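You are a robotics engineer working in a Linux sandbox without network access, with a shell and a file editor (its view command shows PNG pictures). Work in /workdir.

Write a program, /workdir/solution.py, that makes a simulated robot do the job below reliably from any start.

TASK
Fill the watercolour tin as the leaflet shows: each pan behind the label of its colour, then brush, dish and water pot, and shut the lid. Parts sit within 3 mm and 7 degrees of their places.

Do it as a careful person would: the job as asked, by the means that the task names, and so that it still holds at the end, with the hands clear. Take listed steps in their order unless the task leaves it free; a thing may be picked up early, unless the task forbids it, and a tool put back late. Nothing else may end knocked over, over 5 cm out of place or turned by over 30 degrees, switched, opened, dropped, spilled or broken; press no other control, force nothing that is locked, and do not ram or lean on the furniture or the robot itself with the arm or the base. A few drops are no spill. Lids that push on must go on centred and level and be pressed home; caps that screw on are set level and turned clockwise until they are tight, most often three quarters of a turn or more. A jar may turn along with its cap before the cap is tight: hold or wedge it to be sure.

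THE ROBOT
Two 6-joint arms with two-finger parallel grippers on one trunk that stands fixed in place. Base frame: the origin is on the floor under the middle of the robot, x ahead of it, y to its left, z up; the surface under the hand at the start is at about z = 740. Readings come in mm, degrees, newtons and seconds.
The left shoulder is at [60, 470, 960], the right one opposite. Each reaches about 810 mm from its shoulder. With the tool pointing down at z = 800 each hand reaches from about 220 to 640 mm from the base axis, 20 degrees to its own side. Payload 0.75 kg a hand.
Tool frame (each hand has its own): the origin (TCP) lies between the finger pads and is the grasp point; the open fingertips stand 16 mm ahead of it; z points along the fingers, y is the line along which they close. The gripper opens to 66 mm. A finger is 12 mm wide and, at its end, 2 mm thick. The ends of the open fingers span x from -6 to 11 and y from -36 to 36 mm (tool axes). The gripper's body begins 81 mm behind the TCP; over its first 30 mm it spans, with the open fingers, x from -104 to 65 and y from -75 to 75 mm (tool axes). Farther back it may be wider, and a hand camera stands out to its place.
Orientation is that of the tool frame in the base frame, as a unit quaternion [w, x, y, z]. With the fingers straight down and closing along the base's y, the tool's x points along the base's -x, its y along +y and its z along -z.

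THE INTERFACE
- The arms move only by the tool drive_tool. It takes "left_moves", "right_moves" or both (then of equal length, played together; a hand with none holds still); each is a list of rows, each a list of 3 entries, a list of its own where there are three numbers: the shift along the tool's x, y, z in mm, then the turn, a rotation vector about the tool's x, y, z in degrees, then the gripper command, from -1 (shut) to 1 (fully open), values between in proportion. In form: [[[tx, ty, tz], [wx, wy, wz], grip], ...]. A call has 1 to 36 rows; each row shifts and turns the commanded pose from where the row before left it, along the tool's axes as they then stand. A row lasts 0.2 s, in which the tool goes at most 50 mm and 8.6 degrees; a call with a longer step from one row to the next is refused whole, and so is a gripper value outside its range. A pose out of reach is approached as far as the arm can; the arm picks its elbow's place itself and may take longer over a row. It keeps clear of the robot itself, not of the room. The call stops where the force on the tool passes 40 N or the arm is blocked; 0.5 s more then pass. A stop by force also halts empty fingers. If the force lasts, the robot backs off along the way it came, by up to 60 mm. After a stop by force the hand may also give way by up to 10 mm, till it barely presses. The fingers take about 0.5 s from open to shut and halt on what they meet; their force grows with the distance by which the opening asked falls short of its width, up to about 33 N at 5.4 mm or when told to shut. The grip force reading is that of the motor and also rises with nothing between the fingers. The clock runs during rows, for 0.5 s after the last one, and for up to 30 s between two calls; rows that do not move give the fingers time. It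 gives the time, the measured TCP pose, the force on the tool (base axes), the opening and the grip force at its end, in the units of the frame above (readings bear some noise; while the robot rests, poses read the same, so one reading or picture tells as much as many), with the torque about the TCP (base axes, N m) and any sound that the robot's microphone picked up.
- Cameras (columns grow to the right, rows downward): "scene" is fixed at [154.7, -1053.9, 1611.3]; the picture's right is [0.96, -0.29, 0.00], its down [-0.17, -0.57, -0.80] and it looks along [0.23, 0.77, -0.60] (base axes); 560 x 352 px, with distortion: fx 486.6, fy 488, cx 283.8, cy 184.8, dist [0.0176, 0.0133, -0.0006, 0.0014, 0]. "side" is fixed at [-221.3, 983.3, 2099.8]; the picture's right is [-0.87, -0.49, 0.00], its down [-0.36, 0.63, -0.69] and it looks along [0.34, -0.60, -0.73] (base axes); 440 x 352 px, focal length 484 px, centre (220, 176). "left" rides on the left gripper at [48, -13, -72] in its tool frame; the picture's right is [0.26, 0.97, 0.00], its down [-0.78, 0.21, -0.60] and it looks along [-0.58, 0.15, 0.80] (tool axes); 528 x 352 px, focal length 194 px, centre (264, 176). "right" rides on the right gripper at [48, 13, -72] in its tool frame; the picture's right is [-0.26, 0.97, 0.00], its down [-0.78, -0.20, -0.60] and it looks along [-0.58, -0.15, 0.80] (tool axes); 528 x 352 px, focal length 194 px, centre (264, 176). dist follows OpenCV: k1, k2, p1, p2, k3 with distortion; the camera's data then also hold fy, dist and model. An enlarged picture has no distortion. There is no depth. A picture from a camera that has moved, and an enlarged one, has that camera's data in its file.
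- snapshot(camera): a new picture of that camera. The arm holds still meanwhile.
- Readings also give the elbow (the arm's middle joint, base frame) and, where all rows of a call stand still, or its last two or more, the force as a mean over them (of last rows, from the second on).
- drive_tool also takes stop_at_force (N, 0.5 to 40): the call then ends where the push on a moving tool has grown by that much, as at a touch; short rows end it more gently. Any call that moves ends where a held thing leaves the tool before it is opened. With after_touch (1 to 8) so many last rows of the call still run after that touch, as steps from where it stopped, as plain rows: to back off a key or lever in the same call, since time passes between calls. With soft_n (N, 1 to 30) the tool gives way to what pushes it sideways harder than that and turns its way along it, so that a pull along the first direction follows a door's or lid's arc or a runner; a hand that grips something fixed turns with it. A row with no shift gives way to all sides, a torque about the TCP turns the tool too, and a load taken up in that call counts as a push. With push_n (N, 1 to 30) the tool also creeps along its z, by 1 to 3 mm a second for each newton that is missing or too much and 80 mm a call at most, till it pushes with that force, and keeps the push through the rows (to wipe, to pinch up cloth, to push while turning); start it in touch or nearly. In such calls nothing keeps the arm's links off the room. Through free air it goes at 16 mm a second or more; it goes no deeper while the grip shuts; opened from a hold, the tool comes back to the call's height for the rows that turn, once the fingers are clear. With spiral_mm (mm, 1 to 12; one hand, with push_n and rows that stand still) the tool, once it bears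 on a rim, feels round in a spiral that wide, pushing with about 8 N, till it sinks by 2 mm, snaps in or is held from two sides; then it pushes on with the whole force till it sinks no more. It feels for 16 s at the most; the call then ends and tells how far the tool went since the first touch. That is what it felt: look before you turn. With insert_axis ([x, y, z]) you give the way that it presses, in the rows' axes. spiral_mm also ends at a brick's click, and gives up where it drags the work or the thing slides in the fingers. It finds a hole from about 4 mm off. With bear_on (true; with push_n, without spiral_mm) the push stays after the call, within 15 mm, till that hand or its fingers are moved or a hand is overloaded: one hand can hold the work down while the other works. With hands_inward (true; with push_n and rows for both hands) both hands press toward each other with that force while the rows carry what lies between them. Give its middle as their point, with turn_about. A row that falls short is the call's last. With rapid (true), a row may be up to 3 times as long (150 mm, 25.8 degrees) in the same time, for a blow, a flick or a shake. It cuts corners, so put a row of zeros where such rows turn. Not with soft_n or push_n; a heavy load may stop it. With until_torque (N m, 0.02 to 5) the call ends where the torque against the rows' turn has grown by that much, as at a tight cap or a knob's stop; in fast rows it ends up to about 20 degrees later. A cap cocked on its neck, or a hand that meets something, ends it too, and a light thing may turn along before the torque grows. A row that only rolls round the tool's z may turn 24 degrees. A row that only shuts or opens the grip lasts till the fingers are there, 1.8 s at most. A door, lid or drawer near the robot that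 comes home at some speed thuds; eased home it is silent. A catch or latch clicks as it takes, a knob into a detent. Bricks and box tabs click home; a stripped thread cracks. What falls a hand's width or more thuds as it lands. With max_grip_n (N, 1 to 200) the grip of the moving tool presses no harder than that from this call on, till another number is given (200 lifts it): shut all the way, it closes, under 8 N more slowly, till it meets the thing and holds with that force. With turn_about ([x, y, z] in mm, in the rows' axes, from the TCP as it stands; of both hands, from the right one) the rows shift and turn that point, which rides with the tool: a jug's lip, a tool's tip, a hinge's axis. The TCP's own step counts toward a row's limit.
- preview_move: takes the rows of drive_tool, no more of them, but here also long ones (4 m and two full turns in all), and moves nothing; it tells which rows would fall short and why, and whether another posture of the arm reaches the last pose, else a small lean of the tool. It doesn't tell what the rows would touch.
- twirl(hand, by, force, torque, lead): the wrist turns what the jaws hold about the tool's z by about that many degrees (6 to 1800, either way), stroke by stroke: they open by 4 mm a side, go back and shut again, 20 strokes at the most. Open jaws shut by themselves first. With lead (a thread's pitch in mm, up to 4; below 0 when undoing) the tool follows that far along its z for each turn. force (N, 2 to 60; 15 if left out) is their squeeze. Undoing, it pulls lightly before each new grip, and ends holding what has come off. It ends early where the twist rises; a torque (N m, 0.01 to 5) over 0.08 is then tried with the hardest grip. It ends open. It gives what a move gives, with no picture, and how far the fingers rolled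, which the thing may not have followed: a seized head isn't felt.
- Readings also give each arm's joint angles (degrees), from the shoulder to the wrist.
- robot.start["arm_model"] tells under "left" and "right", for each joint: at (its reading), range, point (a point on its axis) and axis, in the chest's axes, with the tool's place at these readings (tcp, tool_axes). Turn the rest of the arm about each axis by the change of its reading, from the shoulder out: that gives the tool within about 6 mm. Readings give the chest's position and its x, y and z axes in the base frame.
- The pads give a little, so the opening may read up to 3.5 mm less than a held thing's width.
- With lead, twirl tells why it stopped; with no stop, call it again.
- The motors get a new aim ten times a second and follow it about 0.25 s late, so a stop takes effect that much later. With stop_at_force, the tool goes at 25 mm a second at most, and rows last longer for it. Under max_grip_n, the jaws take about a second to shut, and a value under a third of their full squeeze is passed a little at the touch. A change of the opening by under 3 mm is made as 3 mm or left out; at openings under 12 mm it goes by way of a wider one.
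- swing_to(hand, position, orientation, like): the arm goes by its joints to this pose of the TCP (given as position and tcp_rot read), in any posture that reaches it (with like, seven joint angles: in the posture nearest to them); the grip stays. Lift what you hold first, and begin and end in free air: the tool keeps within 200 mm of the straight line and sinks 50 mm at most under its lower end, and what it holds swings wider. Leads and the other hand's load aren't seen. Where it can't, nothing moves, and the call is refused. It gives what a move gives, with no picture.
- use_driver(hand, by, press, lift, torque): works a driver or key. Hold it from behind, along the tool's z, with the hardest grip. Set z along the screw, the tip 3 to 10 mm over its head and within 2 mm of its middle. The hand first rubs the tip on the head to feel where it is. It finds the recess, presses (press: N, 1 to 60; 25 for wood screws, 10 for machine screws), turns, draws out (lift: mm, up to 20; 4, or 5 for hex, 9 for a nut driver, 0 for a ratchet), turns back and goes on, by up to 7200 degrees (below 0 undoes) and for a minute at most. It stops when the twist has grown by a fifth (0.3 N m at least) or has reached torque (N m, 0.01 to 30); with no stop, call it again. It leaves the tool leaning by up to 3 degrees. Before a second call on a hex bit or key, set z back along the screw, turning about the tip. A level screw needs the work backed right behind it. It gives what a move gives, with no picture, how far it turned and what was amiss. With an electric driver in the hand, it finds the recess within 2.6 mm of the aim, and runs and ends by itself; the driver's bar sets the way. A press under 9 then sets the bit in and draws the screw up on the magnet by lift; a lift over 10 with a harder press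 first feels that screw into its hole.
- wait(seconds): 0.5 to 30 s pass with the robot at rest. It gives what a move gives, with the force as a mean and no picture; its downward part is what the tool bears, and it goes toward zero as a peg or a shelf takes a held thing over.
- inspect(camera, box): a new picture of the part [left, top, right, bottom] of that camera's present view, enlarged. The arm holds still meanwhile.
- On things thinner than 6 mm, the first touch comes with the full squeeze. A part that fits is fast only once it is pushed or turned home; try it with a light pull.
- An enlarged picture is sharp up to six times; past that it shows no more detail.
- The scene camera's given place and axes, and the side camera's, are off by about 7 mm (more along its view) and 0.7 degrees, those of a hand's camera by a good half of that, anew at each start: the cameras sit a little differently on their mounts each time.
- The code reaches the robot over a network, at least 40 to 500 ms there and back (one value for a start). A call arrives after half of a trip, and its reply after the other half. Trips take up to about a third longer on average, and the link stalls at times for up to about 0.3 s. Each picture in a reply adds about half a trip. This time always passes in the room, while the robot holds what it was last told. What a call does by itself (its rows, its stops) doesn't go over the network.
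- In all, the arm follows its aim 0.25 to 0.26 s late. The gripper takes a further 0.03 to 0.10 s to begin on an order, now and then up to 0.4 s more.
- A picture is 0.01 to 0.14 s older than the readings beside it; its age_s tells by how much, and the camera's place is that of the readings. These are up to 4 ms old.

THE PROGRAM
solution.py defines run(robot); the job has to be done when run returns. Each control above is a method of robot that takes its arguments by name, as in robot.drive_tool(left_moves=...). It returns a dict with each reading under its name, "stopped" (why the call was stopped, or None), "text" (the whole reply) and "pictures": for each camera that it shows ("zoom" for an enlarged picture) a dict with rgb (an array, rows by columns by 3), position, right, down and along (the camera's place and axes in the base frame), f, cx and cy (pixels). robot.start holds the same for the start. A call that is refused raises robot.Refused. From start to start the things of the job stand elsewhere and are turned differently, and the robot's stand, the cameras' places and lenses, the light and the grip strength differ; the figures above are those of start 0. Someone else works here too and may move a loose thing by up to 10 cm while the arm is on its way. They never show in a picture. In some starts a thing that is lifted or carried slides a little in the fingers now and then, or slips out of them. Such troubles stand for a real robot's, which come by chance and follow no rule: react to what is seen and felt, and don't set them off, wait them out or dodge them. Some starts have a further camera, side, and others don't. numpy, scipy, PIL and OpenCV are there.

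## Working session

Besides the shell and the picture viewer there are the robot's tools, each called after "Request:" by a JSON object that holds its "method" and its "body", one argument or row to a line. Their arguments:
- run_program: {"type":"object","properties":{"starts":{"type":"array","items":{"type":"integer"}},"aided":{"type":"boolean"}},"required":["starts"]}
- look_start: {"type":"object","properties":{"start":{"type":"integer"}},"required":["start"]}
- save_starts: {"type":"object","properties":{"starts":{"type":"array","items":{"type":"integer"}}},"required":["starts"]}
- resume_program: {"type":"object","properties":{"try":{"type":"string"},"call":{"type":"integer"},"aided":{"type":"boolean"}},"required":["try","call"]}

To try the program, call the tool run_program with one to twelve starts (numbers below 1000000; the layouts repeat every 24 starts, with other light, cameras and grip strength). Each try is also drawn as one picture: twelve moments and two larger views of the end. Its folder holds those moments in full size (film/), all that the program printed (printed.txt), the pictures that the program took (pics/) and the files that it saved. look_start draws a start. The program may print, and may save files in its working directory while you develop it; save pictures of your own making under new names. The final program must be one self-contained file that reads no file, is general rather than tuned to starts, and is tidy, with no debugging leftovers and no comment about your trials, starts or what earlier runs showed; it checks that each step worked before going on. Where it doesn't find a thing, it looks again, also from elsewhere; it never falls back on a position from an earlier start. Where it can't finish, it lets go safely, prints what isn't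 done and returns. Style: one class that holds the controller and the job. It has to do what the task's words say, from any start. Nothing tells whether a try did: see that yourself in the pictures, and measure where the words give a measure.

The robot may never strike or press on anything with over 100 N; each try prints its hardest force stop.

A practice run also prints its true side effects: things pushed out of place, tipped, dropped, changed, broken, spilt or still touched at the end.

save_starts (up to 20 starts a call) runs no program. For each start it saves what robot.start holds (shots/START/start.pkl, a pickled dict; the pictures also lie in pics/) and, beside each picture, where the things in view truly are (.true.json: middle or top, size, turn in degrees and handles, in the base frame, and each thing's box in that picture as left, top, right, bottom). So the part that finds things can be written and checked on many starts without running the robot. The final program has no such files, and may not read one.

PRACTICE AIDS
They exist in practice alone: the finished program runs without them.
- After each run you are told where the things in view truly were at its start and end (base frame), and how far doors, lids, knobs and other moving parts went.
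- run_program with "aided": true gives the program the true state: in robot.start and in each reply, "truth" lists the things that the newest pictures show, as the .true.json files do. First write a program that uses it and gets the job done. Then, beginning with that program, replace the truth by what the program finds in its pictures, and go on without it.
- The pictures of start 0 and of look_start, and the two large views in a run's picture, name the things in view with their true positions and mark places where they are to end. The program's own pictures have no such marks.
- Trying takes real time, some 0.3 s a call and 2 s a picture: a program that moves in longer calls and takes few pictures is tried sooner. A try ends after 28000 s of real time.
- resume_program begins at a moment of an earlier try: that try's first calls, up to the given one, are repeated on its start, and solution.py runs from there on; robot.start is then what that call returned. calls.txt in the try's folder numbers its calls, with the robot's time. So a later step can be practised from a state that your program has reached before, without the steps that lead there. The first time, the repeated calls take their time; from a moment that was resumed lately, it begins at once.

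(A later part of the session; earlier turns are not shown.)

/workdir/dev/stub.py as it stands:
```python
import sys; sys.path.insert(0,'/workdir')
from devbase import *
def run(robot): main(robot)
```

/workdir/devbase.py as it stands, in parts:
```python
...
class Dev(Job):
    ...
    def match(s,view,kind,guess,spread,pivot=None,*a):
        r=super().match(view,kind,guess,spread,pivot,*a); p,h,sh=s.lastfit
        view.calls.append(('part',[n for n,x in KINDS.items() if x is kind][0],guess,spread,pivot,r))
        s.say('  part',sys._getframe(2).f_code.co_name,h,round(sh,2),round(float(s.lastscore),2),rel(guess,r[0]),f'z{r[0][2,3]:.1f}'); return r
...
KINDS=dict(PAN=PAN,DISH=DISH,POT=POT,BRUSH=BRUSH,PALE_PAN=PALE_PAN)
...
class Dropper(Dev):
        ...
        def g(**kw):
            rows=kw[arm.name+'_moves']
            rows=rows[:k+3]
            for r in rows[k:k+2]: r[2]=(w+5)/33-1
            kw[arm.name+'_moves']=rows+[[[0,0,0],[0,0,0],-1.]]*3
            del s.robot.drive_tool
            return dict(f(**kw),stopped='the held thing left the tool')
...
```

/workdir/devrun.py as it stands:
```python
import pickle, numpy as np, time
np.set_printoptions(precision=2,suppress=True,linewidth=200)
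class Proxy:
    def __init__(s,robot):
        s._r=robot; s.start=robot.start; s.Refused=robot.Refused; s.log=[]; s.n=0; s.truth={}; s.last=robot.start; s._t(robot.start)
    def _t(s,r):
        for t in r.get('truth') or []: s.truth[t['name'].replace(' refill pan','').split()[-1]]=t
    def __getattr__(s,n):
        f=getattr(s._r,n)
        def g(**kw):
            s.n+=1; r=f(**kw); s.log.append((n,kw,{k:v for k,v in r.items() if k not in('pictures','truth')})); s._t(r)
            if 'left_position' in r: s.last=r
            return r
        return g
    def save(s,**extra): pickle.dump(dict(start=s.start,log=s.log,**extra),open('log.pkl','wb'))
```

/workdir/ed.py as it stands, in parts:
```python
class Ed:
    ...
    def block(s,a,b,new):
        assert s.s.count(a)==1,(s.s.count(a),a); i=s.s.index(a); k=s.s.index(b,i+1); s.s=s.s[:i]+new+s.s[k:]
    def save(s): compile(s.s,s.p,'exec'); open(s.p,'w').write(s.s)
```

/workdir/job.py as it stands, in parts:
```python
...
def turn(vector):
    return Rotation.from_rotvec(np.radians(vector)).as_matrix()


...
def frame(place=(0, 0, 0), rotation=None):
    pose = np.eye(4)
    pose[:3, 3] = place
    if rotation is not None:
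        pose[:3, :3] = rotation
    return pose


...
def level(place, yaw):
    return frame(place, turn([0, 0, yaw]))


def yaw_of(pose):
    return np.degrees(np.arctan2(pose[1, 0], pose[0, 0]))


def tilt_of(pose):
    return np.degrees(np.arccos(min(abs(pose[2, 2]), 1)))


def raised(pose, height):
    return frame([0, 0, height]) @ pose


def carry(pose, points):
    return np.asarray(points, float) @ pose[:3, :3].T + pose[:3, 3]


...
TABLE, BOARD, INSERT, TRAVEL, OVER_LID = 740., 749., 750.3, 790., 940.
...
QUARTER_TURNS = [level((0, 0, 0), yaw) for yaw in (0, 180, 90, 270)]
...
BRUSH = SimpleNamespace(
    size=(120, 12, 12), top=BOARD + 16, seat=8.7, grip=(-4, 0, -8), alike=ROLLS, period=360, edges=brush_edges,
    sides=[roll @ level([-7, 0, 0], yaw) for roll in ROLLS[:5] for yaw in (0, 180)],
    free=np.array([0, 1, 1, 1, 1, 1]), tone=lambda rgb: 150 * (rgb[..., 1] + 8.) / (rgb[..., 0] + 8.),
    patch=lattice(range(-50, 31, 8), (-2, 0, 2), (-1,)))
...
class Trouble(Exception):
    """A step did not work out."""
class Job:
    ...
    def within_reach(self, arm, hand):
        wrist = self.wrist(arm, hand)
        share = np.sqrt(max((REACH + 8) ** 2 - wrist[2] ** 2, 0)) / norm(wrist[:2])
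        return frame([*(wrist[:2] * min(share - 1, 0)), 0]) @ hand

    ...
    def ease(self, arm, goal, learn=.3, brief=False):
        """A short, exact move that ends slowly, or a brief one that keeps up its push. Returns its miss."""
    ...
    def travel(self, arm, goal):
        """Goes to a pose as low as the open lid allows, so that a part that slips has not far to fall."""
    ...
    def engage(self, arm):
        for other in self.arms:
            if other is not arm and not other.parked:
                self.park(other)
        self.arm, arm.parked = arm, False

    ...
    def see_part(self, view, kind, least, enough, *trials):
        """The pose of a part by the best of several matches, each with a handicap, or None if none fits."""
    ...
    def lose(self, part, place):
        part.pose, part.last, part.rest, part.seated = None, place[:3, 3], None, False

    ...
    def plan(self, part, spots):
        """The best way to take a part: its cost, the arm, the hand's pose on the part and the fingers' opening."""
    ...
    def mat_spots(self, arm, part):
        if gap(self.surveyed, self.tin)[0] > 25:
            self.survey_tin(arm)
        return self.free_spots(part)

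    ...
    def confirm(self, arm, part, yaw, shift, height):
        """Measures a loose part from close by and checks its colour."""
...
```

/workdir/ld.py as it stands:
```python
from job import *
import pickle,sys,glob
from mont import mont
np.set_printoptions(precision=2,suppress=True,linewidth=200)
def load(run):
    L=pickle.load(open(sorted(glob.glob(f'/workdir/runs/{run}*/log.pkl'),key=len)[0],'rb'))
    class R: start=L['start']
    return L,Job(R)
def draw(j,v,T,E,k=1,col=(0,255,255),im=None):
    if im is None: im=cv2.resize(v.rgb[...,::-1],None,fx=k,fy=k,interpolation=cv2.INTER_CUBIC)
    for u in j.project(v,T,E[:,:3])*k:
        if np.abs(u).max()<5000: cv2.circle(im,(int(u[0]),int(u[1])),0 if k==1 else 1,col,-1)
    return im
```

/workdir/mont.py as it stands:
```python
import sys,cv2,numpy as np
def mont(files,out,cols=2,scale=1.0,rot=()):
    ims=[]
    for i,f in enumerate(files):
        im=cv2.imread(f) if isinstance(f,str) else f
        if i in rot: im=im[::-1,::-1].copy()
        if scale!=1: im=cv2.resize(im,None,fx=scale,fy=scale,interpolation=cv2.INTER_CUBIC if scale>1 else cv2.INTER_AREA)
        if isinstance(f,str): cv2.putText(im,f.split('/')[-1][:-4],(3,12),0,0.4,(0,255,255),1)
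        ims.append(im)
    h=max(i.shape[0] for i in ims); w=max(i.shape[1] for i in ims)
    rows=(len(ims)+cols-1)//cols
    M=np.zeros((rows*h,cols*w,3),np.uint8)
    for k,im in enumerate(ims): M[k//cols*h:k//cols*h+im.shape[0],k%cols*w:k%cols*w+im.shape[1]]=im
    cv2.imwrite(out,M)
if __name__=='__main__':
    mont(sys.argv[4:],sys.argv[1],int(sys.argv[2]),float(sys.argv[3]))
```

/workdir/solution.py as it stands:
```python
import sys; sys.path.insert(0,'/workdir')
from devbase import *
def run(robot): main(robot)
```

```bash
cd /workdir; cat > tilt1.py <<'EOF'
from ld import *
import devbase,time
from multiprocessing import Pool
D=pickle.load(open('tilt.pkl','rb'))
L,j=load('045_start126'); del L
def one(k):
    o=D[k]; kind=devbase.KINDS[o['kind']]; g=o['guess']; g=level(g[:3,3],yaw_of(g)); t=time.time(); R=[]
    for sp in ([6,6,8,9,9,5],[16,14,10,9,9,5]):
        p,s=j.match(o['view'],kind,g,sp); R.append((round(s,2),round(tilt_of(p)),round(carry(p,[0,0,-kind.size[2]/2])[2]-o['truth']['centre'][2],1)))
    return R,time.time()-t
if __name__=='__main__':
    K=[k for k,o in enumerate(D) if o['dist']<=25 and o['truth']['tilt']<100]
    K2=[k for k,o in enumerate(D) if o['dist']>25]
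    with Pool(2) as Q: R=Q.map(one,K); R2=Q.map(one,K2)
    for k,r in zip(K,R):
        o=D[k]; print(k,o['run'][5:],o['i'],o['name'],round(o['dist']),o['truth']['centre'][2],o['truth']['tilt'],r[0],round(r[1],1))
    for n in (0,1): print(np.percentile([r[0][n][0] for r in R2],[50,75,90,95,99,100]))
EOF
time python tilt1.py
```

```text
59 052_start180 159 red 3 754.0 14 [(0.91, 4, np.float64(1.8)), (1.0, 11, np.float64(0.1))] 0.5
60 052_start180 160 red 3 754.0 14 [(0.88, 5, np.float64(2.3)), (0.85, 15, np.float64(-0.7))] 0.4
67 052_start180 251 purple 1 754.0 18 [(0.76, 3, np.float64(2.2)), (0.91, 15, np.float64(0.1))] 0.4
68 052_start180 252 purple 1 754.0 18 [(0.42, 4, np.float64(1.0)), (0.81, 17, np.float64(5.3))] 0.4
69 052_start180 286 dish 3 755.0 19 [(0.65, 2, np.float64(-0.5)), (1.0, 19, np.float64(-0.6))] 0.3
70 052_start180 287 dish 3 755.0 19 [(0.6, 2, np.float64(-0.7)), (1.0, 18, np.float64(-0.5))] 0.3
71 052_start181 40 teal 4 763.0 19 [(0.75, 7, np.float64(-0.5)), (0.69, 4, np.float64(-4.5))] 0.5
72 052_start181 41 teal 2 763.0 19 [(0.66, 6, np.float64(2.2)), (0.96, 17, np.float64(-0.1))] 0.4
74 052_start181 250 red 6 753.0 39 [(0.4, 0, np.float64(-4.4)), (0.45, 6, np.float64(-4.8))] 0.4
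75 052_start181 272 red 6 753.0 39 [(0.41, 1, np.float64(-3.1)), (0.43, 9, np.float64(-0.5))] 0.4
76 052_start181 321 red 2 753.0 39 [(0.41, 2, np.float64(-3.1)), (0.45, 10, np.float64(-0.4))] 0.4
86 052_start182 296 orange 2 762.0 34 [(0.58, 3, np.float64(-0.8)), (0.74, 14, np.float64(-5.5))] 0.4
87 052_start182 297 orange 4 757.0 17 [(0.54, 5, np.float64(-4.0)), (0.9, 16, np.float64(-0.3))] 0.4
88 052_start182 298 orange 5 757.0 17 [(0.66, 2, np.float64(-10.6)), (0.85, 12, np.float64(-5.6))] 0.4
89 052_start182 312 orange 3 757.0 17 [(0.69, 3, np.float64(1.3)), (0.7, 25, np.float64(-3.9))] 0.4
90 052_start182 313 orange 5 757.0 17 [(0.69, 3, np.float64(-8.2)), (0.78, 16, np.float64(-4.0))] 0.4
91 052_start182 318 orange 3 757.0 12 [(0.9, 5, np.float64(-1.0)), (0.99, 11, np.float64(-0.9))] 0.4
92 052_start182 319 orange 4 757.0 18 [(0.68, 5, np.float64(-2.1)), (0.92, 17, np.float64(-0.1))] 0.4
93 052_start182 335 orange 2 756.0 14 [(0.83, 5, np.float64(-0.9)), (0.95, 12, np.float64(-0.5))] 0.4
94 052_start182 396 red 19 763.0 90 [(0.49, 4, np.float64(-5.7)), (0.47, 20, np.float64(-6.3))] 0.4
98 052_start182 427 red 4 763.0 90 [(0.0, 1, np.float64(-7.7)), (0.51, 24, np.float64(-7.5))] 0.4
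99 052_start183 44 teal 1 757.0 19 [(0.71, 4, np.float64(-7.6)), (0.89, 15, np.float64(-3.1))] 0.4
100 052_start183 45 teal 2 757.0 19 [(0.73, 2, np.float64(-8.5)), (0.9, 14, np.float64(-4.1))] 0.4
101 052_start183 55 teal 3 754.0 8 [(1.0, 7, np.float64(-0.9)), (1.0, 7, np.float64(-0.6))] 0.4
102 052_start183 56 teal 3 754.0 8 [(0.78, 4, np.float64(2.4)), (0.97, 7, np.float64(-0.7))] 0.4
148 052_start184 248 white 16 755.0 19 [(0.52, 1, np.float64(-0.6)), (0.52, 1, np.float64(-1.5))] 0.4
149 052_start184 263 pink 15 766.0 10 [(0.87, 2, np.float64(-3.1)), (0.95, 9, np.float64(-1.4))] 0.4
150 052_start184 264 pink 7 766.0 10 [(0.84, 4, np.float64(0.7)), (0.89, 9, np.float64(-0.3))] 0.4
151 052_start184 270 pink 15 767.0 12 [(0.8, 2, np.float64(-7.0)), (0.8, 3, np.float64(-7.5))] 0.4
152 052_start184 271 pink 11 767.0 12 [(0.67, 1, np.float64(-6.3)), (0.86, 7, np.float64(-3.6))] 0.4
153 052_start184 277 purple 7 754.0 17 [(0.82, 4, np.float64(2.5)), (0.82, 7, np.float64(3.8))] 0.4
154 052_start184 278 purple 6 754.0 17 [(0.55, 2, np.float64(-0.9)), (0.71, 15, np.float64(-0.3))] 0.4
155 052_start184 390 dish 10 756.0 26 [(0.79, 5, np.float64(2.1)), (0.85, 11, np.float64(-0.7))] 0.3
156 052_start184 391 dish 9 756.0 26 [(0.56, 4, np.float64(0.0)), (0.99, 23, np.float64(-1.3))] 0.3
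179 052_start185 310 purple 6 754.0 15 [(0.96, 3, np.float64(5.0)), (0.96, 13, np.float64(0.4))] 0.4
180 052_start185 311 purple 6 754.0 15 [(0.72, 6, np.float64(3.3)), (0.95, 14, np.float64(1.0))] 0.4
204 043_start98 28 blue 3 756.0 14 [(0.77, 5, np.float64(-3.1)), (0.97, 13, np.float64(0.2))] 0.4
205 043_start98 29 blue 3 756.0 14 [(0.71, 7, np.float64(-2.7)), (0.84, 14, np.float64(-0.1))] 0.4
246 043_start99 82 red 5 755.0 23 [(0.67, 4, np.float64(2.5)), (0.77, 8, np.float64(-3.0))] 0.4
247 043_start99 83 red 5 755.0 23 [(0.74, 5, np.float64(-1.6)), (0.69, 9, np.float64(-2.5))] 0.4
248 043_start99 97 pink 5 755.0 22 [(0.8, 1, np.float64(-4.8)), (0.98, 20, np.float64(-1.1))] 0.4
249 043_start99 98 pink 5 755.0 22 [(0.65, 2, np.float64(-2.5)), (0.74, 10, np.float64(-2.3))] 0.4
250 043_start99 101 pink 5 755.0 22 [(0.79, 1, np.float64(-4.6)), (0.99, 19, np.float64(-0.9))] 0.4
251 043_start99 102 pink 5 755.0 22 [(0.82, 3, np.float64(-2.2)), (0.7, 9, np.float64(-2.1))] 0.4
[0.51 0.59 0.68 0.79 0.91 0.98]
[0.5  0.57 0.62 0.69 0.77 0.86]
real	0m48.650s
user	1m22.339s
sys	0m10.378s
```

```bash
cd /workdir; cat > tilt2.py <<'EOF'
from ld import *
import devbase,time
from multiprocessing import Pool
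D=pickle.load(open('tilt.pkl','rb'))
L,j=load('045_start126'); del L
def one(k):
    o=D[k]; kind=devbase.KINDS[o['kind']]; g=o['guess']; g=level(g[:3,3],yaw_of(g)); R=[]
    def rep(p,s): R.append((s,tilt_of(p),carry(p,[0,0,-kind.size[2]/2])[2]-o['truth']['centre'][2]))
    for sp in ([16,14,10,9,9,5],[24,24,12,9,9,6]):
        p,s=j.match(o['view'],kind,g,sp); rep(p,s)
        p,s=j.match(o['view'],kind,p,[16,16,8,4,4,6]); rep(p,s)
    T=[j.match(o['view'],kind,g@frame(rotation=turn(t)),[14,14,10,7,7,6]) for t in ((18,0,0),(-18,0,0),(0,18,0),(0,-18,0))]
    p,s=max(T,key=lambda a:a[1]); rep(p,s)
    p,s=j.match(o['view'],kind,p,[16,16,8,4,4,6]); rep(p,s)
    return R
if __name__=='__main__':
    K=[k for k,o in enumerate(D) if o['dist']<=25 and o['truth']['tilt']<60]
    with Pool(2) as Q: R=np.array(Q.map(one,K))
    T=np.array([D[k]['truth']['tilt'] for k in K])
    print('share',R[...,0].mean(0),'tilt err',np.abs(R[...,1]-T[:,None]).mean(0),'within4',(np.abs(R[...,1]-T[:,None])<4).mean(0),'z',np.abs(R[...,2]).mean(0))
    for k,r in zip(K,R):
        if abs(r[-1,1]-D[k]['truth']['tilt'])>4: print(D[k]['run'],D[k]['i'],D[k]['name'],D[k]['truth']['tilt'],r[:,0],r[:,1])
EOF
time python tilt2.py
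```

```text
share [0.84 0.88 0.85 0.87 0.9  0.91] tilt err [6.44 3.66 5.33 3.69 2.84 1.64] within4 [0.6  0.76 0.64 0.76 0.88 0.9 ] z [1.94 1.23 2.13 1.76 1.1  0.99]
runs/052_start181 250 red 39 [0.76 0.86 0.52 0.52 0.45 0.48] [36.26 38.4  47.95 48.54 15.3  47.68]
runs/052_start181 321 red 39 [0.45 0.45 0.45 0.45 0.51 0.55] [ 9.61 15.01 10.54 10.9  14.06 16.68]
runs/052_start182 298 orange 17 [0.82 0.9  0.66 0.91 0.79 0.88] [ 9.67 17.2   5.95 12.47 11.39 12.29]
runs/052_start184 248 white 19 [0.54 0.59 0.59 0.59 0.6  0.51] [ 1.09  9.06  9.33 17.16 15.19 10.41]
real	0m32.198s
user	0m49.940s
sys	0m5.857s
```

```bash
cd /workdir; cat > e1.py <<'EOF'
from ed import Ed
e=Ed()
e.rep('''ROLLS = [frame(''','''SLANTS = [side @ frame(rotation=turn([0, 18, 0])) @ inv(side) for side in QUARTER_TURNS]
ROLLS = [frame(''')
e.rep('''pose=None, colour=None, last=None, rest=None, misses=[], seated=False, relays=0,
                                      tries=0)''','''pose=None, colour=None, last=None, rest=None, misses=[], seated=False,
                                      astray=False, relays=0, tries=0)''')
e.rep('''        part.pose, part.last, part.rest, part.seated = None, place[:3, 3], None, False
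''','''        part.pose, part.last, part.rest, part.seated, part.astray = None, place[:3, 3], None, False, True
''')
e.block('''        cost, arm, grasp, opening = self.plan(part, [])
''','''            before = part.pose
''','''        for _ in range(3):
            cost, arm, grasp, opening = self.plan(part, [])
            if cost > 35:
                cost, arm, grasp, opening = self.plan(part, self.mat_spots(self.arm, part))
            if arm is None:
                self.lose(part, part.pose)
                raise Trouble('no hand can take it')
            self.engage(arm)
            arm.grip, before = opening / 33 - 1, part.pose
            self.travel(arm, self.within_reach(arm, raised(part.pose @ grasp, 45)))
            self.confirm(arm, part, 6, 7, 4)
            if tilt_of(inv(before) @ part.pose) < 7:
                break
        for _ in range(3):
            self.ease(arm, part.pose @ raised(grasp, 15))
''')
e.block('''        tilt = .3 + min(tilt_of(part.pose), 2)
''','''        if pose is None or self.over_tin''','''        tilt = .3 + min(tilt_of(part.pose), 14 if part.astray else 2)
        on_mat = level([*part.pose[:2, 3], TABLE + kind.size[2]], yaw_of(part.pose))
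        aslant = [(.12, level(part.pose[:3, 3], yaw_of(part.pose)) @ slant, [14, 14, 10, 7, 7, 6]) for slant in SLANTS]
        pose = self.see_part(view, kind, .56, .96 if kind is BRUSH else .85 if part.astray else .6,
                             (0, part.pose, [tilt, tilt, yaw, shift, shift, height]),
                             (.03, on_mat, [.3, .3, 8, 9, 9, 2]), (.12, part.pose, [6, 6, 8, 9, 9, 5]),
                             *aslant * (part.astray and kind is not BRUSH))
''')
e.rep('''        """Measures a loose part from close by and checks its colour."""''','''        """Measures a loose part from close by, also as lying aslant if it has gone astray, and checks its colour."""''')
e.save()
EOF
cat ed.py; python e1.py; awk 'length>120' job.py; sed -n '/def take/,/def fetch/p' job.py
```

```text
class Ed:
    def __init__(s,p='/workdir/job.py'): s.p=p; s.s=open(p).read()
    def rep(s,a,b):
        assert s.s.count(a)==1,(s.s.count(a),a); s.s=s.s.replace(a,b)
    def block(s,a,b,new):
        assert s.s.count(a)==1,(s.s.count(a),a); i=s.s.index(a); k=s.s.index(b,i+1); s.s=s.s[:i]+new+s.s[k:]
    def save(s): compile(s.s,s.p,'exec'); open(s.p,'w').write(s.s)
    def take(self, part):
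        """Finds a part, makes sure of it from close by and grips it."""
        if part.pose is None:
            self.find(part)
        for _ in range(3):
            cost, arm, grasp, opening = self.plan(part, [])
            if cost > 35:
                cost, arm, grasp, opening = self.plan(part, self.mat_spots(self.arm, part))
            if arm is None:
                self.lose(part, part.pose)
                raise Trouble('no hand can take it')
            self.engage(arm)
            arm.grip, before = opening / 33 - 1, part.pose
            self.travel(arm, self.within_reach(arm, raised(part.pose @ grasp, 45)))
            self.confirm(arm, part, 6, 7, 4)
            if tilt_of(inv(before) @ part.pose) < 7:
                break
        for _ in range(3):
            self.ease(arm, part.pose @ raised(grasp, 15))
            before = part.pose
            self.confirm(arm, part, 1, 1.5, 1)
            if gap(before, part.pose)[0] < 4:
                break
        self.ease(arm, part.pose @ grasp, .15)
        if self.lower(arm, part.pose @ grasp, np.inf, 0) > 3.5:
            self.lose(part, part.pose)
            raise Trouble('the fingers did not get down beside it')
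        error = inv(self.hand(arm)) @ part.pose @ grasp
        arm.hold = frame(error[:3, 3] * [1, 0, 1], turn(turn_of(error) * [0, 1, 0])) @ inv(grasp)
        arm.part, part.last = part, part.pose[:3, 3]
        self.set_opening(arm, 0)
        self.check_grip(arm)
        return arm

    def fetch(self, part):
```

```bash
cd /workdir; cp job.py dev/job_v13.py; cp dev/stub.py solution.py
```

```text
(no output)
```

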